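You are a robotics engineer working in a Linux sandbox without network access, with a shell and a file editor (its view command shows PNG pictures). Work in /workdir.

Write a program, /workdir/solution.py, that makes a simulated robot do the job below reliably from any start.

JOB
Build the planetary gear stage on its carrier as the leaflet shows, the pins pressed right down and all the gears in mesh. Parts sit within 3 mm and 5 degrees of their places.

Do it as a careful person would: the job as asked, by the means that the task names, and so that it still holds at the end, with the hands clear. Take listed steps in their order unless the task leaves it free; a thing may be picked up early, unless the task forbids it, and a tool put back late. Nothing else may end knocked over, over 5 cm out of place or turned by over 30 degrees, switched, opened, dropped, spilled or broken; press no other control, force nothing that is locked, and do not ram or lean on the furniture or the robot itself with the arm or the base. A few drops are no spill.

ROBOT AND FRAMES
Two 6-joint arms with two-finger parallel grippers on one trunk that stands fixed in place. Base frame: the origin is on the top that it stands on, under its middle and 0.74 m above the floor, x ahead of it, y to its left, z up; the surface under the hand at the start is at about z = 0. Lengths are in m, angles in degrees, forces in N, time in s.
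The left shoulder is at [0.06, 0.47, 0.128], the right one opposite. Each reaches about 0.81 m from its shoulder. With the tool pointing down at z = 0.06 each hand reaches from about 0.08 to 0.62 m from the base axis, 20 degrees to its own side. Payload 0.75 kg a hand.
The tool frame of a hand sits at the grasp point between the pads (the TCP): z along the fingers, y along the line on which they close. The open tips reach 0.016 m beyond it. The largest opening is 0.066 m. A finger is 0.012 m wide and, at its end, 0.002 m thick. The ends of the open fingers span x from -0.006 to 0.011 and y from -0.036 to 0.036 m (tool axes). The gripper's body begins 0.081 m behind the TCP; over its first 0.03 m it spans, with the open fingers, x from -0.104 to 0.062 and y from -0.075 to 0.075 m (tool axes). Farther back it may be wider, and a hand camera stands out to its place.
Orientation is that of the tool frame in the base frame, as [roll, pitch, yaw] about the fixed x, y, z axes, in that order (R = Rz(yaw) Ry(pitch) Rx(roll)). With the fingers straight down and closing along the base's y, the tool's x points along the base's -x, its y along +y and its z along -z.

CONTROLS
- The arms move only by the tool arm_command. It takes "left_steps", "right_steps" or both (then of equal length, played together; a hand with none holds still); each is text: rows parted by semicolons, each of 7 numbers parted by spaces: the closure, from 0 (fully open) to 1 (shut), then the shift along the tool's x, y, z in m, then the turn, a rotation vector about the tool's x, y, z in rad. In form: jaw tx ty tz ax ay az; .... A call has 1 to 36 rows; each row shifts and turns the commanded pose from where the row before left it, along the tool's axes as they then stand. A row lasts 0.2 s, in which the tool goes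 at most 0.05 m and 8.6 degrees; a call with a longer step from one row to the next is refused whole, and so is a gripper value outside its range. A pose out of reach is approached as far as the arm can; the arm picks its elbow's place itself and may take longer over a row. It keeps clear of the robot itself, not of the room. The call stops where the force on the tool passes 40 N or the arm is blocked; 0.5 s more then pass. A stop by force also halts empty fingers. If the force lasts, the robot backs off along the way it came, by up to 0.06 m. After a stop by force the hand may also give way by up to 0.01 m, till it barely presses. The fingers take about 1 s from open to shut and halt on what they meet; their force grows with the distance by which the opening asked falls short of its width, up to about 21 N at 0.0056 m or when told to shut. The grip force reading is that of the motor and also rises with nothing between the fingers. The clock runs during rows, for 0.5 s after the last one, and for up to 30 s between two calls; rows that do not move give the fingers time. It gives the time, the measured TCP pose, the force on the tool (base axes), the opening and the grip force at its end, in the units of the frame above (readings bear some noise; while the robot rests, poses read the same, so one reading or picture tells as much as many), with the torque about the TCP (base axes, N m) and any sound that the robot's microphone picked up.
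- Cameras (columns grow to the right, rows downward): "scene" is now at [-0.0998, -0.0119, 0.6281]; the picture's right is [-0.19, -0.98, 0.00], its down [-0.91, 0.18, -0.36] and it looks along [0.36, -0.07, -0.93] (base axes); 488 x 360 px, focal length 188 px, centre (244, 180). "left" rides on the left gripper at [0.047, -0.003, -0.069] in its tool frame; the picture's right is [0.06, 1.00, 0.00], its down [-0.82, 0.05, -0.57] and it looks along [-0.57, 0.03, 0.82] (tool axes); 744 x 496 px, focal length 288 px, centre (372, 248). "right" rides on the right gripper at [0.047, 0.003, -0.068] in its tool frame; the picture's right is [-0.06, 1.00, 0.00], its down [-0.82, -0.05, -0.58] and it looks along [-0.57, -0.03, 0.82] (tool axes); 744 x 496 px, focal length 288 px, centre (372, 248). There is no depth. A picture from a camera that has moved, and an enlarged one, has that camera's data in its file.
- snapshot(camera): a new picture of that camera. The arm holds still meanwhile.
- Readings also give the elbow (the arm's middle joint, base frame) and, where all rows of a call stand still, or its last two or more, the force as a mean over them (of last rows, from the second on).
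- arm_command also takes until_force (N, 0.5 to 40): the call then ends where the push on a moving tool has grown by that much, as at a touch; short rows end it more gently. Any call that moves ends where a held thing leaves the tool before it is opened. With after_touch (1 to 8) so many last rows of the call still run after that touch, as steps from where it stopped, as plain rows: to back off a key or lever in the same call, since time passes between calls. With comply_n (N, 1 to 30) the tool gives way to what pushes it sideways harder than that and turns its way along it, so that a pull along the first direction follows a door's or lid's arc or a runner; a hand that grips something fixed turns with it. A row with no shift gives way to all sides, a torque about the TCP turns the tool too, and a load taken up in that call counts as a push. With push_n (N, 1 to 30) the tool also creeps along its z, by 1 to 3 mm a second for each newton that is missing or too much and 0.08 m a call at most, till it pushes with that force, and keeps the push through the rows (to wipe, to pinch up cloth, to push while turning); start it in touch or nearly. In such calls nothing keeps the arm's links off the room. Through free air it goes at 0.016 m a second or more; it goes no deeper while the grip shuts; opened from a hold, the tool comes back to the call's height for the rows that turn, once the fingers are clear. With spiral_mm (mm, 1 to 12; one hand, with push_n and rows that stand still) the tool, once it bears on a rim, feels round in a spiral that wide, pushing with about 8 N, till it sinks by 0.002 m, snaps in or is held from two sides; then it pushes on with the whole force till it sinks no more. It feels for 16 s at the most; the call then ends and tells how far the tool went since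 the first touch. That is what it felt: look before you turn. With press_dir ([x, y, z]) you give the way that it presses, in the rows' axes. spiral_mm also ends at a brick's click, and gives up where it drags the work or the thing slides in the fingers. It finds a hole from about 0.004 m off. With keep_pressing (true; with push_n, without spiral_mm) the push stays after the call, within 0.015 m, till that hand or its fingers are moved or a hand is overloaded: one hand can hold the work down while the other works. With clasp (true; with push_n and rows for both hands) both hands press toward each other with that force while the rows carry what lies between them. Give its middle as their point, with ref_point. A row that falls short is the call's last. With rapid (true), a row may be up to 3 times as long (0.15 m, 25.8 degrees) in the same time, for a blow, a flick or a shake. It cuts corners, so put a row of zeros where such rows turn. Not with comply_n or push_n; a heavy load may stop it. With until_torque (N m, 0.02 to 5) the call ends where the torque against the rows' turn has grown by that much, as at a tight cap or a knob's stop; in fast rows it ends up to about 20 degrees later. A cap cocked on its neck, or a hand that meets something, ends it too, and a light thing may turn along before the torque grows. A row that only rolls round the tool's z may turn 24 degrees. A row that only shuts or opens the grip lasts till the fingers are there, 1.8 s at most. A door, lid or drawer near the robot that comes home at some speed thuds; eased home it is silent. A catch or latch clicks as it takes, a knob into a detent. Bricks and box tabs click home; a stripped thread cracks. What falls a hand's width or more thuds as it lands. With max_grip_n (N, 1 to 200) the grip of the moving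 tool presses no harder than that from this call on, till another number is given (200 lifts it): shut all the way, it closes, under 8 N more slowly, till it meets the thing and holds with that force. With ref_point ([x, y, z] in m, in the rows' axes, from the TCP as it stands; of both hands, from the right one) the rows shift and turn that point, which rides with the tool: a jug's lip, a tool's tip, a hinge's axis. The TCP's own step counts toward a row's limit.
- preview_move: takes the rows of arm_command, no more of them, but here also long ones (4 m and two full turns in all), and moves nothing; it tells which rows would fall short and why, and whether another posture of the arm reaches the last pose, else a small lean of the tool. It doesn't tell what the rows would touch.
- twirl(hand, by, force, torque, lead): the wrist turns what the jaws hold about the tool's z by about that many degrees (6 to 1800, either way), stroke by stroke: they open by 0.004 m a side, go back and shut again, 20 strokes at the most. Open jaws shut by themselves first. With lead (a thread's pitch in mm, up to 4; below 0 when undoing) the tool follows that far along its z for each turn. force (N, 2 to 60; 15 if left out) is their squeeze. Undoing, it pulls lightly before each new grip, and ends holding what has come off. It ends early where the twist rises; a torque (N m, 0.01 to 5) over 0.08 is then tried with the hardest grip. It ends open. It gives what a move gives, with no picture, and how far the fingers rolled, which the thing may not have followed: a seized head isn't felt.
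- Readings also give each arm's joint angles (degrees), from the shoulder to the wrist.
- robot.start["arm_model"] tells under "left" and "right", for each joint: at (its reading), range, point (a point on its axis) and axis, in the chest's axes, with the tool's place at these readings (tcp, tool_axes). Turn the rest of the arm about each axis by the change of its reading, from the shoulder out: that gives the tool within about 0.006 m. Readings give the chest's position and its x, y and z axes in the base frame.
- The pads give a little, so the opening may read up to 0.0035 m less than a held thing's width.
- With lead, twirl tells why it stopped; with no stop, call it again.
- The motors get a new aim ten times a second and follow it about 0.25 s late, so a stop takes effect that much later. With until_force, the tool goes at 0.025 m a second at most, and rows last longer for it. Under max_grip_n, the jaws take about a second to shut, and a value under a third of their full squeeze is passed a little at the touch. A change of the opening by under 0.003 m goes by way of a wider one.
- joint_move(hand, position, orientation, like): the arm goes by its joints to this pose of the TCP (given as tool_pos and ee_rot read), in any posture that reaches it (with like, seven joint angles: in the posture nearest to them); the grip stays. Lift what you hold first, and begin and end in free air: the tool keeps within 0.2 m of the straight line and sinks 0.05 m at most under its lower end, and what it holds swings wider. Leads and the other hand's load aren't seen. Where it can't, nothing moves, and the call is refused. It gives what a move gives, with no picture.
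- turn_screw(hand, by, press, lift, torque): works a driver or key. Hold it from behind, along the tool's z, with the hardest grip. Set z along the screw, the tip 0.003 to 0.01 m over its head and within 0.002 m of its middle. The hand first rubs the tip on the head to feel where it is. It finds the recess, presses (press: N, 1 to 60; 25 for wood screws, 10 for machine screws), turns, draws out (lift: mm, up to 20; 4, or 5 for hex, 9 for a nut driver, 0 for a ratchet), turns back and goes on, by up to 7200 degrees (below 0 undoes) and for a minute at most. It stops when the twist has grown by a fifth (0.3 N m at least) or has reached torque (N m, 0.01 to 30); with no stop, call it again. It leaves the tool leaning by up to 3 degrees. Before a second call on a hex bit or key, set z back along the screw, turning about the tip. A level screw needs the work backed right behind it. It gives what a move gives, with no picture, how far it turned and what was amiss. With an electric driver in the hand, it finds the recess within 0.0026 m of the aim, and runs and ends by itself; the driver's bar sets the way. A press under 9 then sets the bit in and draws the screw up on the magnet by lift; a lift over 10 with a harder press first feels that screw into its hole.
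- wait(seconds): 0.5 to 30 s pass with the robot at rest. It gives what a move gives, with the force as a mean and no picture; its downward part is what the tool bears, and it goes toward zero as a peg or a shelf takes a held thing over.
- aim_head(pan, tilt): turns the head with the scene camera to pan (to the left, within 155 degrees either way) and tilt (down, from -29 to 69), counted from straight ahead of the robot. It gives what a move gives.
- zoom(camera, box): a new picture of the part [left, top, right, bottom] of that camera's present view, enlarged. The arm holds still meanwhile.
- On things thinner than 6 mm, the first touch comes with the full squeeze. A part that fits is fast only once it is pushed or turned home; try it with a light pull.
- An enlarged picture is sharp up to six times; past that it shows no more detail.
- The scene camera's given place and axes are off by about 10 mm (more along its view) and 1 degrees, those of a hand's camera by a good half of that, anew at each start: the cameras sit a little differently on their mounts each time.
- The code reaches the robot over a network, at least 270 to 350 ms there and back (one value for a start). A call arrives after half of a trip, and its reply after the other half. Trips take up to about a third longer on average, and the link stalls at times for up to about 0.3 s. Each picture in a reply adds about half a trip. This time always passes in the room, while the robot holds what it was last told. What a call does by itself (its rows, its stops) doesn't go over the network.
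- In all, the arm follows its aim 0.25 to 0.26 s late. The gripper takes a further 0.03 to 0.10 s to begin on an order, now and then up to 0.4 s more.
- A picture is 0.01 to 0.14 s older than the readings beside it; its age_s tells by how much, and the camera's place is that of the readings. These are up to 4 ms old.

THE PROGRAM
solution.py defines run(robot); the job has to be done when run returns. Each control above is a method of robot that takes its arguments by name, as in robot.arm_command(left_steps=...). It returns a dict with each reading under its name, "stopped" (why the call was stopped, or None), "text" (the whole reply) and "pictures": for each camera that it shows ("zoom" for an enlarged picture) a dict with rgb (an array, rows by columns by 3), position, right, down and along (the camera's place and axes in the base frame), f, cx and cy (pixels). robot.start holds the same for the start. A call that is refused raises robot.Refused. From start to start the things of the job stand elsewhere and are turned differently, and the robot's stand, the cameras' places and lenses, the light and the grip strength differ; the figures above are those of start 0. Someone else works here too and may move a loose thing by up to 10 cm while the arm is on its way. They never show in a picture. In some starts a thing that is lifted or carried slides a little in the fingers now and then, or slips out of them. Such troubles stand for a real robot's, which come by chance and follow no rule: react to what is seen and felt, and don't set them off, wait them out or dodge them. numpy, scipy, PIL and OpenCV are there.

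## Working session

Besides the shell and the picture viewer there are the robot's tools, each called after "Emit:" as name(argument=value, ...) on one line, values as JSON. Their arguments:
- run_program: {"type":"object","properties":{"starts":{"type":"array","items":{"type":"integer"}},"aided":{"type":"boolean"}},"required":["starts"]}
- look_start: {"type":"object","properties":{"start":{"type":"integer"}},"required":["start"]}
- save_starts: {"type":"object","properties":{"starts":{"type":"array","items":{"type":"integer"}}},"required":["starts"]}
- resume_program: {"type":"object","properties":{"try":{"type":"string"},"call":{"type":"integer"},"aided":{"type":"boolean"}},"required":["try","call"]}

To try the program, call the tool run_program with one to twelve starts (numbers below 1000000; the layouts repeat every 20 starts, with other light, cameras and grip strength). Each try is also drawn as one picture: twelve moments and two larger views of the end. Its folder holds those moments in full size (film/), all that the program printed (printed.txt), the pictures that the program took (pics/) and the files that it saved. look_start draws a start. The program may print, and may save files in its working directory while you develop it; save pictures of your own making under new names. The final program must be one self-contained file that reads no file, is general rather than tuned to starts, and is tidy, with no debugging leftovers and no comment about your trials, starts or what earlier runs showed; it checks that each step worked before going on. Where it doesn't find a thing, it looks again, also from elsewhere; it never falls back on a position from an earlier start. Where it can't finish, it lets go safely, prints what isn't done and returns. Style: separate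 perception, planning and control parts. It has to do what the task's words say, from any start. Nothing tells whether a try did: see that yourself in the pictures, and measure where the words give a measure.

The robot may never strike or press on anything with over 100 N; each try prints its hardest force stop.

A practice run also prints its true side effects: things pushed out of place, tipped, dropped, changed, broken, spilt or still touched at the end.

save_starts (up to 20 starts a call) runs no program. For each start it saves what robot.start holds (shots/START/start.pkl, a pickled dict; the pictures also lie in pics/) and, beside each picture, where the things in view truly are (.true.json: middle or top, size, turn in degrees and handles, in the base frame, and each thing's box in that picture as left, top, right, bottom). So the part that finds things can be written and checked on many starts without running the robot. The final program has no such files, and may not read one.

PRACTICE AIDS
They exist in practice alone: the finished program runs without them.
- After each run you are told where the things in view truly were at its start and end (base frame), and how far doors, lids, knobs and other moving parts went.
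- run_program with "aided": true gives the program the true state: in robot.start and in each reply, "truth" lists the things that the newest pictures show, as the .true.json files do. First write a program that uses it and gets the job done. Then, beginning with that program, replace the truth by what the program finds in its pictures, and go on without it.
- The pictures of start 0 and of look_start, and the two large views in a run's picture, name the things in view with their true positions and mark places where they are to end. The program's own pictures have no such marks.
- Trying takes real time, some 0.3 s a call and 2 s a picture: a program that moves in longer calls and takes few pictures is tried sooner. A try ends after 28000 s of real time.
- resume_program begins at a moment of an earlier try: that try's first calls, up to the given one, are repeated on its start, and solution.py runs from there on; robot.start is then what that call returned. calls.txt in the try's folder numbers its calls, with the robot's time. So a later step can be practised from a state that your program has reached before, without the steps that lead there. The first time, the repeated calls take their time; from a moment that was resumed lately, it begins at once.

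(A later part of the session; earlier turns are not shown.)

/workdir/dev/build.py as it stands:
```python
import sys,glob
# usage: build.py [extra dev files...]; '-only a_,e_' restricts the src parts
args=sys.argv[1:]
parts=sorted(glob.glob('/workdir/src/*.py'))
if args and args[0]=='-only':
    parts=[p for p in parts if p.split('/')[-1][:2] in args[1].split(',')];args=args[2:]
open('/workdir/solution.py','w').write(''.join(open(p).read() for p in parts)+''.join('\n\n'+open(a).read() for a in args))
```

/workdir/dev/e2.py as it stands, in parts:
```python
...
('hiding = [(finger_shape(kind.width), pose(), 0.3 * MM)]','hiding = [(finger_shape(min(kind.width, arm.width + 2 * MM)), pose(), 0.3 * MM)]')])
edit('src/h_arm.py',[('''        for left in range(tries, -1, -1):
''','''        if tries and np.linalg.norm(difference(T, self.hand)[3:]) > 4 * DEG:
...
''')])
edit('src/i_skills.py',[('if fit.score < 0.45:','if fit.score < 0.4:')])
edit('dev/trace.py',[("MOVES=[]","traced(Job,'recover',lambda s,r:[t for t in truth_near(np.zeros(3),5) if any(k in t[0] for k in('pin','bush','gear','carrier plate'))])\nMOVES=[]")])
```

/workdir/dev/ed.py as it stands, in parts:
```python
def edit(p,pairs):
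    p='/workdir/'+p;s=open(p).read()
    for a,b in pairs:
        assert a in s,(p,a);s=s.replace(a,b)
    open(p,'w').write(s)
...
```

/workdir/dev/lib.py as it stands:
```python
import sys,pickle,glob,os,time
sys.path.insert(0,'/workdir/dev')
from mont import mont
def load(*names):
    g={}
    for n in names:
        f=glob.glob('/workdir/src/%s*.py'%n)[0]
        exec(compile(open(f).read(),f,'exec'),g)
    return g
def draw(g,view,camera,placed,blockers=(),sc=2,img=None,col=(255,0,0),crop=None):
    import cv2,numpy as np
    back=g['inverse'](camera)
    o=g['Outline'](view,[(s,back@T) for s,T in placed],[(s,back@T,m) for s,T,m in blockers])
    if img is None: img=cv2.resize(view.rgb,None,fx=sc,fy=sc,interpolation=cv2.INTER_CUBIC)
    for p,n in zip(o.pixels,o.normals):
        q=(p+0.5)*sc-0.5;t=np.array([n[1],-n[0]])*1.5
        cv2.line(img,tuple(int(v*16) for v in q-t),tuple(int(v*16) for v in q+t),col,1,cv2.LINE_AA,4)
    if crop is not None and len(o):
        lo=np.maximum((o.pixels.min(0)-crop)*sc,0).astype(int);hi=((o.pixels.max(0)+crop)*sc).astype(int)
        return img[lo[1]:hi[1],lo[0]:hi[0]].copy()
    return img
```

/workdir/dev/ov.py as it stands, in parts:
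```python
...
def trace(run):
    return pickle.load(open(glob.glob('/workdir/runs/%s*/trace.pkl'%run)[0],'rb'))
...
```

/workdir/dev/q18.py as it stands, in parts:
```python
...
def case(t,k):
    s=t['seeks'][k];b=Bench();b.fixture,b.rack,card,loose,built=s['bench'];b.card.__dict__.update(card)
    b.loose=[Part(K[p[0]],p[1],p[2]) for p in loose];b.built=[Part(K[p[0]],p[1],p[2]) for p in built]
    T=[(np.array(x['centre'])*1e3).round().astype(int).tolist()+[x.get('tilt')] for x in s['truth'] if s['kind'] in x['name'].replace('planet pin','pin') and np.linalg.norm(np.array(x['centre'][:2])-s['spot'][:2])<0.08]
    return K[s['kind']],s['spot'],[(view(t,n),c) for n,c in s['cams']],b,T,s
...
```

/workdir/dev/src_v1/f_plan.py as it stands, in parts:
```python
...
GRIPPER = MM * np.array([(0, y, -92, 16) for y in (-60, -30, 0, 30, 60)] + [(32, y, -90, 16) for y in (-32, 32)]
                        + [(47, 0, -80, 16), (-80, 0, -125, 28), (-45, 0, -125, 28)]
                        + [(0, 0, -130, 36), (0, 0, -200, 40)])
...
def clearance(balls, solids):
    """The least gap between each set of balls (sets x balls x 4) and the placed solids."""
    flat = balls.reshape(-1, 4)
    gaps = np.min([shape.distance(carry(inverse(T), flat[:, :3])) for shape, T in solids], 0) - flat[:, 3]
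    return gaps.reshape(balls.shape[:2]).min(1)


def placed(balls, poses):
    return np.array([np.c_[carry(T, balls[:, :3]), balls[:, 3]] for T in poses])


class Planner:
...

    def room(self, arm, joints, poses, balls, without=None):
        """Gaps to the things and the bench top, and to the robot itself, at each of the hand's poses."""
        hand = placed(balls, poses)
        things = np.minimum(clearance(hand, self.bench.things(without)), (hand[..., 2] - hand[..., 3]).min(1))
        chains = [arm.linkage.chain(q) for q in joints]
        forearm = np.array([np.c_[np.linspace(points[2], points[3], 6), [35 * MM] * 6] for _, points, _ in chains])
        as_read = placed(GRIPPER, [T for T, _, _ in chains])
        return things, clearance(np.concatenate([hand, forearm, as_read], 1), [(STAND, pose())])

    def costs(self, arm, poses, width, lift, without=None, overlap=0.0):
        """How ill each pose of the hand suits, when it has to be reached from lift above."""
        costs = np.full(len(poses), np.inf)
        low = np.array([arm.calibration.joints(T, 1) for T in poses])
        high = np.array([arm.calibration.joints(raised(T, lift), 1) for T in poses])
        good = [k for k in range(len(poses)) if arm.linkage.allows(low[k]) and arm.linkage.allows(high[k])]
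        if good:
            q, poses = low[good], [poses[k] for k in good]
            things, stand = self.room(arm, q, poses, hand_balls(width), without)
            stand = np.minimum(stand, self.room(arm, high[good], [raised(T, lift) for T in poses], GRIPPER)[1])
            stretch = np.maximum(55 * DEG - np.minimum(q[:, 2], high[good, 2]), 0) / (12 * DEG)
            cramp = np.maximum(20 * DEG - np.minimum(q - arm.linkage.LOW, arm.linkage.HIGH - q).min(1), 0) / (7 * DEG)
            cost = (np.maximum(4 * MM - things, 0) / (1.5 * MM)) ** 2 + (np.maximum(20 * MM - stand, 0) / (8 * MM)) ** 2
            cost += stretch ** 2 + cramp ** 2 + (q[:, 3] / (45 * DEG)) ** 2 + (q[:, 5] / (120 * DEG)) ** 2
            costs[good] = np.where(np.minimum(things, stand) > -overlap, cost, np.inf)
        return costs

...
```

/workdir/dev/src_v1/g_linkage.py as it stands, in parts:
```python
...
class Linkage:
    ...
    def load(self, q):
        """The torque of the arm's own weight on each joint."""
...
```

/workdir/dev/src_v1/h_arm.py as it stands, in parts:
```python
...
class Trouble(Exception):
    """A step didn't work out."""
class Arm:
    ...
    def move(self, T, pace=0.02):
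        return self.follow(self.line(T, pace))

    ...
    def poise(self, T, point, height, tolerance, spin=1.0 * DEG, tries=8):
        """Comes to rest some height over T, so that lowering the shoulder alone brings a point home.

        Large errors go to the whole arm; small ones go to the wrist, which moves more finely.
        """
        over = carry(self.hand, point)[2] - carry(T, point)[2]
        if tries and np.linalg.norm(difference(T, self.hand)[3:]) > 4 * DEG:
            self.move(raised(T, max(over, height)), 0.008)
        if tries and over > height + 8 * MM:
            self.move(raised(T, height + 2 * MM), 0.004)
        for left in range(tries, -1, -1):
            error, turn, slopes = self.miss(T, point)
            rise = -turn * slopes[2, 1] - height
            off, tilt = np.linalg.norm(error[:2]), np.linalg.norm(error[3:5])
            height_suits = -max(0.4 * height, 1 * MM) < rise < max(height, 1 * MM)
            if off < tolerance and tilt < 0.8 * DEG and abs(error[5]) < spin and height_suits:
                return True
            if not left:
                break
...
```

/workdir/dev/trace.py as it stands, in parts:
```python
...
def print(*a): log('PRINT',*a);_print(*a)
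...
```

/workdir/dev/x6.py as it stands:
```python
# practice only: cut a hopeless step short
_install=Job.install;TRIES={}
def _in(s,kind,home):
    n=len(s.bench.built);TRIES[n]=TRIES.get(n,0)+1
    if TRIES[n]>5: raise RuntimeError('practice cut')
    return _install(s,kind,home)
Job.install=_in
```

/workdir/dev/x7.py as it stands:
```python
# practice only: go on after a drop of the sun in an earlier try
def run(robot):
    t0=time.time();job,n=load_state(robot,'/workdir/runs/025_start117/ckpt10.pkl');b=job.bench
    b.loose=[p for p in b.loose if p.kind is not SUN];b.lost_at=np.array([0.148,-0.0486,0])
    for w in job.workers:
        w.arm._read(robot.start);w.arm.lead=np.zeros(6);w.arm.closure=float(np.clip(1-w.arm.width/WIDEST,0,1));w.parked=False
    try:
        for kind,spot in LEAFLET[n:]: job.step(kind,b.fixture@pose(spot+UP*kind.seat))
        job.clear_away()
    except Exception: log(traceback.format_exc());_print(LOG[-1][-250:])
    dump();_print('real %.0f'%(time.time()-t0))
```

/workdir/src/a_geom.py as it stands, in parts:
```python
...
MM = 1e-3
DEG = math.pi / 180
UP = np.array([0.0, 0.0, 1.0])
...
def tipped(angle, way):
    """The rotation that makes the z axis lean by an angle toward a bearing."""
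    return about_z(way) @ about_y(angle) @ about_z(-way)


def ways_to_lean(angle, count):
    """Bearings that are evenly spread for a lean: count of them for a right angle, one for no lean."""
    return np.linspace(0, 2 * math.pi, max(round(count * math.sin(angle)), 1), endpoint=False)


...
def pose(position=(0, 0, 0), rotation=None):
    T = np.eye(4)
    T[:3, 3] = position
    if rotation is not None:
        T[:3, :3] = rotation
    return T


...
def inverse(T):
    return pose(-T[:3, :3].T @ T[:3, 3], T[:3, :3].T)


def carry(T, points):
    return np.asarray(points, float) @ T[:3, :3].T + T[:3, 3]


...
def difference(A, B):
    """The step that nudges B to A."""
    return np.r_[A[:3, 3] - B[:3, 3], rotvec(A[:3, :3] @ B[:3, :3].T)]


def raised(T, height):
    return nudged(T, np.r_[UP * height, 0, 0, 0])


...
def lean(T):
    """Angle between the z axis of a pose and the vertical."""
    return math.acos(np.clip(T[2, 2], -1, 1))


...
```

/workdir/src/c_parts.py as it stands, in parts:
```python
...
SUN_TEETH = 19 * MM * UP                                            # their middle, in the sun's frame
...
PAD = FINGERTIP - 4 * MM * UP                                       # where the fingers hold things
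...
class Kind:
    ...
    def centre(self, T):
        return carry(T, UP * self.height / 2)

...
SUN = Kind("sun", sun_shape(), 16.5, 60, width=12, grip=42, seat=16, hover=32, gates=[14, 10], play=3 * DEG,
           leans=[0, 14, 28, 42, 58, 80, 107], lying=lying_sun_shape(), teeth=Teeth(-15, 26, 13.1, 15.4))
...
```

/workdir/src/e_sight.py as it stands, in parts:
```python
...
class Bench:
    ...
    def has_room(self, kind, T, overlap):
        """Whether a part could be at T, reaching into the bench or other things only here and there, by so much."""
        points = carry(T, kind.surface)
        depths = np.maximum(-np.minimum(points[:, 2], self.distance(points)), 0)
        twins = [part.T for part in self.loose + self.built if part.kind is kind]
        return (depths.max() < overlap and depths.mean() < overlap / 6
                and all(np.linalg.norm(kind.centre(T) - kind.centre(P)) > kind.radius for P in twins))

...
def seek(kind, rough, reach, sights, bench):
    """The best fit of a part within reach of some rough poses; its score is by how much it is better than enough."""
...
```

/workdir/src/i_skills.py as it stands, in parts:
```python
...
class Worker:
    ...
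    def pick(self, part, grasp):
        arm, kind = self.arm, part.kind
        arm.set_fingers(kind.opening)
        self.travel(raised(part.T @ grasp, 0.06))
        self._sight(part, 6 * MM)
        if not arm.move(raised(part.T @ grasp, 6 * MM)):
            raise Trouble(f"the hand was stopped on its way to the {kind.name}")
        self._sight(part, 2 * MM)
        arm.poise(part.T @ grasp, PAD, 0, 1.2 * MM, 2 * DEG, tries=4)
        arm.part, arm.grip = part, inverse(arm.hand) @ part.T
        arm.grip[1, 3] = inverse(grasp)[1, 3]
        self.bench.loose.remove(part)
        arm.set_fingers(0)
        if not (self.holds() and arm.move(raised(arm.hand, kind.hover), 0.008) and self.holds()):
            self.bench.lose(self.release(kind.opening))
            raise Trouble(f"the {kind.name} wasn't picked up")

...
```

View /tmp/g.png

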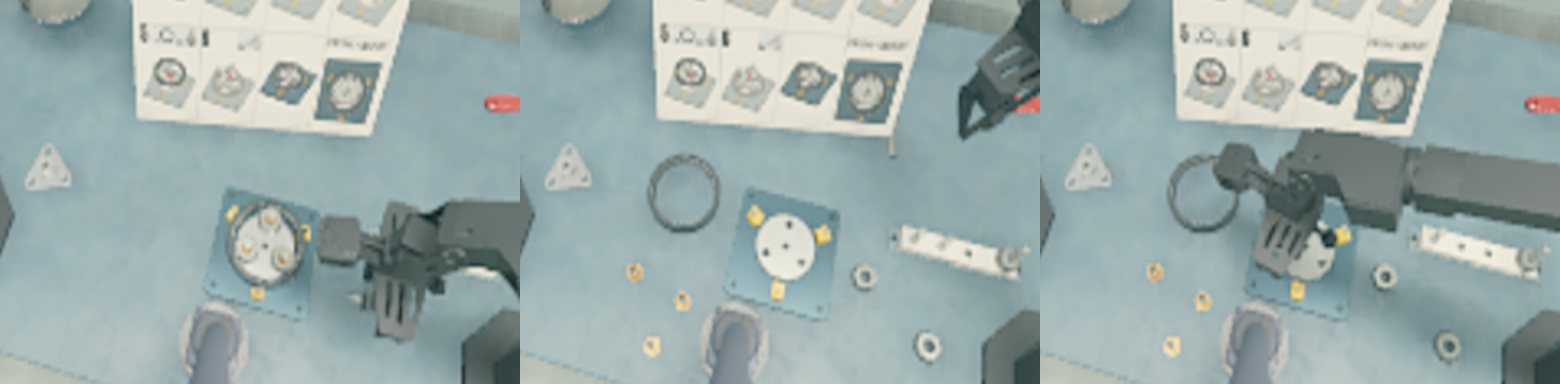

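```bash
cd /workdir/dev; cat dry.py | head -50; cat > /tmp/e.py <<'EOF'
from ed import *
edit('src/f_plan.py',[('[(47, 0, -80, 16), (-80, 0, -125, 28), (-45, 0, -125, 28)]','[(47, 0, -80, 16), (-78, 0, -114, 35), (-45, 0, -125, 28)]'),
('''            stand = np.minimum(stand, self.room(arm, high[good], [raised(T, lift) for T in poses], GRIPPER)[1])
''','''            stand = np.minimum(stand, self.room(arm, high[good], [raised(T, lift) for T in poses], GRIPPER)[1])
            body = self.headroom(placed(GRIPPER, poses), without)
'''),
('''            cost = (np.maximum(4 * MM - things, 0) / (1.5 * MM)) ** 2 + (np.maximum(20 * MM - stand, 0) / (8 * MM)) ** 2
''','''            cost = (np.maximum(4 * MM - things, 0) / (1.5 * MM)) ** 2
            cost += (np.maximum(20 * MM - np.minimum(stand, body), 0) / (8 * MM)) ** 2
'''),
('np.where(np.minimum(things, stand) > -overlap, cost, np.inf)','np.where((np.minimum(things, stand) > -overlap) & (body > 4 * MM), cost, np.inf)'),
('''    def room(self, arm, joints, poses, balls, without=None):
        """Gaps to the things and the bench top, and to the robot itself, at each of the hand's poses."""
        hand = placed(balls, poses)
        things = np.minimum(clearance(hand, self.bench.things(without)), (hand[..., 2] - hand[..., 3]).min(1))
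''','''    def headroom(self, balls, without):
        """The least gap between each set of balls and the things or the bench top."""
        return np.minimum(clearance(balls, self.bench.things(without)), (balls[..., 2] - balls[..., 3]).min(1))

    def room(self, arm, joints, poses, balls, without=None):
        """Gaps to the things and the bench top, and to the robot itself, at each of the hand's poses."""
        hand = placed(balls, poses)
        things = self.headroom(hand, without)
''')])
edit('src/h_arm.py',[('''        if tries and np.linalg.norm(difference(T, self.hand)[3:]) > 4 * DEG:
            self.move(raised(T, max(over, height)), 0.008)
        if tries and over > height + 8 * MM:
            self.move(raised(T, height + 2 * MM), 0.004)
''','''        askew, far = np.linalg.norm(difference(T, self.hand)[3:]) > 4 * DEG, over > height + 8 * MM
        if tries and askew and not self.move(raised(T, max(over, height)), 0.008):
            return False
        if tries and far and not self.move(raised(T, height + 2 * MM), 0.004):
            return False
''')])
edit('src/i_skills.py',[('''        arm.part, arm.grip = part, inverse(arm.hand) @ part.T
''','''        if np.linalg.norm(carry(arm.hand, PAD) - carry(part.T @ grasp, PAD)) > 6 * MM:
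            arm.move(raised(arm.hand, 30 * MM), 0.008)
            raise Trouble(f"the fingers don't get down to the {kind.name}")
        arm.part, arm.grip = part, inverse(arm.hand) @ part.T
''')])
EOF
PYTHONPATH=. python3 /tmp/e.py; awk 'length>120' ../src/*.py
grep -h "pick ->" ../runs/02[0-7]_*/log.txt | sed 's/.*\[//; s/\]//; s/,/ /g' | awk '{d=sqrt($1*$1+$3*$3); n++; if(d>2) print d, $0} END{print n}' | sort -n | tail -8
```

```text
# kinematic dry run of the planner on the true layouts
from lib import *
import json
g=load('a_','b_','c_','d_','e_','f_','g_','h_','i_','j_');globals().update(g)
np.set_printoptions(precision=2,suppress=True,linewidth=220)
def world(n,rng):
    class R: start=pickle.load(open(f'/workdir/shots/{n}/start.pkl','rb'));Refused=Exception
    job=Job(R);W=pickle.load(open('/workdir/dev/layouts.pkl','rb'))[n];b=job.bench
    b.fixture,b.rack=W['fixture'],W['rack'];b.card.__dict__.update(W['card']);b.loose=[Part({k.name:k for k in(PIN,BUSH,PLANET,RING,SUN,PLATE)}[k],T,r if isinstance(r,str) else 'rack' if k in('pin','sun') else 'bench') for k,T,r in W['loose']]
    for w in job.workers:
        a=w.arm;a.calibration.values[:6]=rng.normal(0,[1,1,1,1.5,2,3])*DEG;a.calibration.sightings=[0]*3
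        def follow(path,push=None,a=a):
            if len(path): a.q=path[-1]
            return True
        a.follow=follow
    return job
def grab(job,arm,part,G,rng):
    kind=part.kind;w=[w for w in job.workers if w.arm is arm][0];job.take_turn(w);arm.width=kind.opening
    w.travel(raised(part.T@G,0.06));c0=job.planner.costs(arm,[part.T@G],kind.opening,0.06,part)[0]
    arm.part,arm.grip=part,nudged(inverse(G),rng.normal(0,[1,0,1,10,20,10])*MM);job.bench.loose.remove(part);arm.width=kind.width;arm.move(raised(part.T@G,0.025))
    return w,c0
if __name__=='__main__':
  for n in map(int,sys.argv[2:]) if sys.argv[2:] else range(20):
    rng=np.random.default_rng(n+100*int(sys.argv[1]));job=world(n,rng);line='%d:'%n;t0=time.time()
    try:
        for w in job.workers: w.park()
        for kind,spot in LEAFLET:
            home=job.bench.fixture@pose(spot+UP*kind.seat)
            arm,part,G=job.planner.choose_grasp([w.arm for w in job.workers],[p for p in job.bench.loose if p.kind is kind],[home],TILTS)
            if arm is None: raise Trouble('no grasp '+kind.name)
            w,c0=grab(job,arm,part,G,rng)
            goal=job.planner.choose_place(arm,[home])
            if goal is None: raise Trouble('no place '+kind.name)
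            c1=job.planner.costs(arm,[goal],kind.width+6*MM,kind.hover,overlap=4*MM)[0]
            w.travel(raised(goal,kind.hover),10*MM);arm.part=None;part.T=home;job.bench.built.append(part)
            line+=' %s%s%.0f(%.0f,%.0f)'%(kind.name[:3],arm.name[0].upper(),180-lean(G)/DEG,c0,c1)
        for w in job.workers: w.park()
    except Trouble as t: line+=' !!! %s'%t
    print(line,'%.0fs'%(time.time()-t0),flush=True)
2.68224 -2.3   0.    1.38  0.14 -0.14 -0.56
3.11333 -2.28  0.    2.12  0.15  0.02 -0.83
3.3292  0.44  0.    3.3  -0.01 -0.84  0.45
424
```

```bash
cd /workdir/dev; (python3 dry.py 1 0 1 2 3 4 5 6 7 8 9 > /tmp/d1.txt &  python3 dry.py 1 10 11 12 13 14 15 16 17 18 19 > /tmp/d2.txt; wait); cat /tmp/d1.txt /tmp/d2.txt | sed 's/(0,0)//g'
```

```text
0: pinR0 pinR0 pinR0 busL0 busL0 busL10 plaR0 plaR0(1,0) plaR0 rinL0(1,0) sunR0 plaL0 7s
1: pinR0 pinR0 pinR0 busL0 busL0 busL0(0,1) plaR0 plaR0 plaR10(2,0) rinL0(1,1) sunR0 plaL0 8s
2: pinR0 pinR0(0,1) pinR0 busL0 busL0 busL0 plaR0 plaR0(1,0) plaR0(1,0) rinL0(1,1) sunR0 plaL0 8s
3: pinR0 pinR0 pinR0 busL0 busL0 busL10(1,1) plaR0 plaR0(1,0) plaR0(1,0) rinL0(1,2) sunR0 plaL0 10s
4: pinR0 pinR0 pinR0 busL0 busL0 busL10(1,1) plaR0 plaR0 plaR10(2,0) rinL0(1,0) sunR0 plaL0 8s
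5: pinR0 pinR0 pinR0 busL0 busL0 busL0 plaR0 plaR0(0,1) plaR0 rinL0(1,0) sunR0 plaL0(1,0) 7s
6: pinR0 pinR0 pinR0 busL0 busL0 busL10(1,1) plaR0 plaR0 plaR0(2,0) rinL0(1,0) sunR0 plaL0 9s
7: pinR0 pinR0 pinR0 busL0 busL0 busL10(1,1) plaR0 plaR0 plaR0(1,0) rinL0(1,1) sunR0 plaL0 7s
8: pinR0 pinR0 pinR0 busL0 busL0 busL0(0,1) plaR0 plaR0 plaR0 rinL0(1,1) sunR0 plaL0 7s
9: pinR0 pinR0(0,1) pinR0 busL0 busL0 busL0 plaR0(1,0) plaR0 plaR0(1,0) rinL0(1,2) sunR0 plaL0 7s
10: pinR0 pinR0 pinR0 busL0 busL0(1,0) busL10(1,0) plaR0 plaR0 plaR0 rinL0(1,0) sunR0 plaL0 7s
11: pinR0 pinR0(0,1) pinR0 busL0 busL0 busL0 plaR0 plaR0(1,0) plaR10(2,0) rinL0(1,0) sunR0 plaL0 7s
12: pinR0 pinR0 pinR0 busL0 busL0 busL0 plaR0 plaR0 plaR0 rinL0(1,0) sunR0 plaL0 5s
13: pinR0 pinR0 pinR0 busL0 busL0 busL0 plaR0 plaR0(0,1) plaR0 rinL0(1,0) sunR0 plaL0 7s
14: pinR0 pinR0 pinR0 busL0 busL0 busL10(1,0) plaR0 plaR0 plaR0 rinL0(1,0) sunR0 plaL0 7s
15: pinR0 pinR0 pinR0 busL0 busL0 busL0(1,0) plaR0 plaR0 plaR0 rinL0(1,0) sunR0 plaL0 7s
16: pinL10 pinL20 pinL0(1,0) busR0 busR0 busR0 plaL10(1,0) plaR0(1,0) plaL0 rinR0(1,1) sunL10 plaR10 10s
17: pinR0 pinR0 pinR0 busL0 busL0 busL0 plaR0 plaR0 plaR0 rinL0(1,1) sunR0 plaL0 6s
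18: pinR0 pinR0 pinR0 busL0 busL0 busL0(0,1) plaR0 plaR0 plaR0(1,0) rinL0(1,0) sunR0 plaL0 6s
19: pinR0 pinR0 pinR0 busL0 busL0 busL0 plaR0 plaR0 plaR0(2,0) rinL0(1,0) sunR0 plaL0 6s
```

```bash
cd /workdir/dev; cat > q30.py <<'EOF'
from q18 import *
cv2.setNumThreads(1)
def pockets(bench):
    return [(SUN.shape, bench.fixture @ pose(-st + UP * z, tipped(angle, way)) @ pose(-SUN_TEETH) @ SUN.middle)
            for st in STATIONS for z in (43 * MM,) for angle in np.arange(0, 92, 7) * DEG for way in ways_to_lean(angle, 50)]
for r in sys.argv[1:]:
  t=pickle.load(open('/workdir/runs/%s/trace.pkl'%r,'rb'))
  ks=[k for k,s in enumerate(t['seeks']) if s['kind']=='sun' and np.linalg.norm(s['spot'][:2]-s['bench'][0][:2,3])<0.045][:8]
  for k in ks:
    kind,spot,S,b,T,s=case(t,k);t0=time.time()
    P=[(sh,Q) for sh,Q in pockets(b) if b.has_room(SUN,Q@inverse(SUN.middle),9*MM)]
    f=seek(SUN,P,6*MM,S,b)
    print(r[2:],k,len(P),'%.2f'%(f.score+0.05),'' if f.T is None else ((SUN.centre(f.T)*1e3).round(),round(lean(f.T)/DEG),'teeth at',(carry(inverse(b.fixture)@f.T,SUN_TEETH)*1e3).round()),T,'%.0fs'%(time.time()-t0),flush=True)
EOF
python3 q30.py 027_start107 021_start103 & python3 q30.py 021_start100 024_start106 > /tmp/b.txt; wait; cat /tmp/b.txt
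```

```text
7_start107 2 1326 0.03 (array([126., -44.,  45.]), 95, 'teeth at', array([-29.,  -3.,  46.])) [[154, -75, 47, 77]] 5s
7_start107 3 1326 0.02 (array([123., -48.,  53.]), 84, 'teeth at', array([-33.,  -6.,  52.])) [[154, -75, 47, 77]] 5s
7_start107 4 1326 0.02 (array([125., -45.,  42.]), 73, 'teeth at', array([-32.,  -3.,  39.])) [[154, -75, 47, 77]] 5s
7_start107 5 1326 0.01 (array([155., -18.,  42.]), 91, 'teeth at', array([16., 35., 42.])) [[154, -75, 47, 77]] 5s
7_start107 6 1326 -0.07 (array([119., -46.,  47.]), 87, 'teeth at', array([-39.,  -2.,  46.])) [[154, -75, 47, 77]] 5s
7_start107 8 1326 0.04 (array([169., -66.,  44.]), 90, 'teeth at', array([ 12., -23.,  44.])) [[154, -75, 47, 77]] 5s
7_start107 9 1326 -0.02 (array([156., -29.,  45.]), 79, 'teeth at', array([14., 29., 43.])) [[154, -75, 47, 77]] 5s
7_start107 10 1326 0.00 (array([158., -26.,  48.]), 79, 'teeth at', array([19., 24., 46.])) [[154, -75, 47, 77]] 5s
1_start103 6 1326 0.05 (array([122., -44.,  49.]), 94, 'teeth at', array([-33.,  -3.,  50.])) [] 5s
1_start103 8 1326 -0.04 (array([115., -49.,  51.]), 93, 'teeth at', array([-38.,  -9.,  52.])) [] 5s
1_start103 10 1326 -0.06 (array([162., -39.,  45.]), 69, 'teeth at', array([16., 22., 41.])) [] 5s
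1_start103 12 1326 0.03 (array([124., -44.,  45.]), 94, 'teeth at', array([-31.,  -3.,  46.])) [] 5s
1_start103 14 1326 -0.03 (array([153., -15.,  44.]), 88, 'teeth at', array([14., 37., 44.])) [] 6s
1_start103 16 1326 -0.04 (array([157., -32.,  52.]), 88, 'teeth at', array([17., 14., 52.])) [] 6s
1_start103 18 1326 -0.00 (array([156., -69.,  49.]), 80, 'teeth at', array([ 15., -25.,  47.])) [] 7s
1_start100 10 1326 0.14 (array([164., -84.,  54.]), 32, 'teeth at', array([ 17., -29.,  44.])) [[165, -84, 53, 32]] 5s
1_start100 11 1326 0.21 (array([164., -84.,  54.]), 33, 'teeth at', array([ 17., -29.,  44.])) [[165, -84, 53, 32]] 5s
1_start100 12 1326 0.28 (array([164., -84.,  53.]), 32, 'teeth at', array([ 17., -28.,  43.])) [[165, -84, 53, 32]] 5s
1_start100 13 1326 0.28 (array([164., -84.,  53.]), 32, 'teeth at', array([ 17., -28.,  44.])) [[165, -84, 53, 32]] 5s
1_start100 14 1326 0.18 (array([164., -84.,  53.]), 31, 'teeth at', array([ 17., -29.,  44.])) [[165, -84, 53, 32]] 5s
1_start100 15 1326 0.29 (array([164., -84.,  53.]), 31, 'teeth at', array([ 17., -28.,  44.])) [[165, -84, 53, 32]] 5s
1_start100 16 1326 0.28 (array([164., -84.,  53.]), 31, 'teeth at', array([ 17., -29.,  44.])) [[164, -84, 53, 32]] 5s
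4_start106 5 1326 0.03 (array([162., -66.,  46.]), 86, 'teeth at', array([ 15., -26.,  46.])) [[145, -44, 50, 44]] 5s
4_start106 6 1326 -0.03 (array([166., -67.,  47.]), 78, 'teeth at', array([  9., -25.,  44.])) [[145, -44, 50, 44]] 5s
4_start106 7 1326 0.03 (array([163., -24.,  57.]), 79, 'teeth at', array([24., 25., 55.])) [[145, -44, 50, 44]] 5s
4_start106 8 1326 0.04 (array([165., -67.,  51.]), 87, 'teeth at', array([  8., -24.,  50.])) [[145, -44, 50, 44]] 5s
4_start106 9 1326 -0.00 (array([167., -66.,  45.]), 84, 'teeth at', array([  9., -24.,  44.])) [[145, -44, 50, 44]] 5s
4_start106 10 1326 0.02 (array([171., -67.,  44.]), 83, 'teeth at', array([ 14., -25.,  43.])) [[145, -44, 50, 44]] 5s
4_start106 11 1326 0.00 (array([174., -30.,  44.]), 96, 'teeth at', array([16., 28., 45.])) [[145, -44, 50, 44]] 5s
4_start106 12 1326 0.01 (array([162., -21.,  51.]), 89, 'teeth at', array([22., 23., 51.])) [[145, -44, 50, 44]] 5s
```

```bash
cd /workdir; sed -i 's#025_start117#027_start114#; s#np.array(\[0.148,-0.0486,0\])#np.array([0.121,-0.222,0])#' dev/x7.py; python3 dev/build.py dev/trace.py dev/x6.py dev/x7.py
```

```text
(no output)
```

Emit:
resume_program(try="027_start114", call=540, aided=true)

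```text
start 114: the program ran to its end; ended at 1620 s after 134 calls; force stops 0; side effects: none; picture: runs/028_start114/film.png
truly, at the start (base frame, m): flanged bronze bush middle [0.041, 0.09, 0.008], turned -66.0 degrees; planet gear middle [0.143, -0.181, 0.007], turned -58.0 degrees; flanged bronze bush middle [0.062, 0.177, 0.008], turned -83.0 degrees; planet gear middle [0.074, -0.284, 0.007], turned -98.0 degrees; flanged bronze bush middle [-0.027, 0.12, 0.008], turned -66.0 degrees; planet gear middle [0.006, -0.304, 0.007], turned -72.0 degrees; sun gear shaft middle [0.215, -0.389, 0.036], turned -90.0 degrees; carrier plate middle [0.191, 0.342, 0.01], turned -70.0 degrees; ring gear middle [0.197, 0.131, 0.007], turned -104.0 degrees; planet pin middle [0.215, -0.251, 0.024], turned -90.0 degrees; planet pin middle [0.215, -0.293, 0.024], turned -90.0 degrees; planet pin middle [0.215, -0.335, 0.024], turned -90.0 degrees; gear stage leaflet middle [0.44, 0.022, 0.133], turned -81.0 degrees; paint brush middle [0.515, -0.51, 0.008], turned -76.0 degrees
truly, at the end (base frame, m): planet gear middle [0.133, -0.079, 0.035], turned -63.0 degrees; planet gear middle [0.183, -0.05, 0.035], turned -105.0 degrees; planet gear middle [0.133, -0.022, 0.035], turned -64.0 degrees; sun gear shaft middle [0.15, -0.05, 0.046], turned 89.0 degrees; carrier plate middle [0.158, -0.05, 0.053], turned -90.0 degrees; ring gear middle [0.15, -0.05, 0.035], turned 9.0 degrees; planet pin middle [0.133, -0.079, 0.034], turned -68.0 degrees; planet pin middle [0.134, -0.021, 0.034], turned -60.0 degrees; planet pin middle [0.183, -0.05, 0.035], turned -83.0 degrees; steel parts dish middle [0.495, 0.43, 0.021], turned -90.0 degrees; paint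 brush middle [0.515, -0.51, 0.008], turned -76.0 degrees
real 463
```

```bash
cd /workdir; python3 dev/build.py; python3 -c "import ast;ast.parse(open('solution.py').read())"; python3 -m pyflakes solution.py 2>&1 | head; grep -n -E "open\(|pickle|truth|import (os|sys|time)" solution.py; wc -l solution.py; cp solution.py dev/solution_v2.py; rm -rf dev/src_v2; cp -r src dev/src_v2
```

```text
python3.13: No module named pyflakes
2068 solution.py
```

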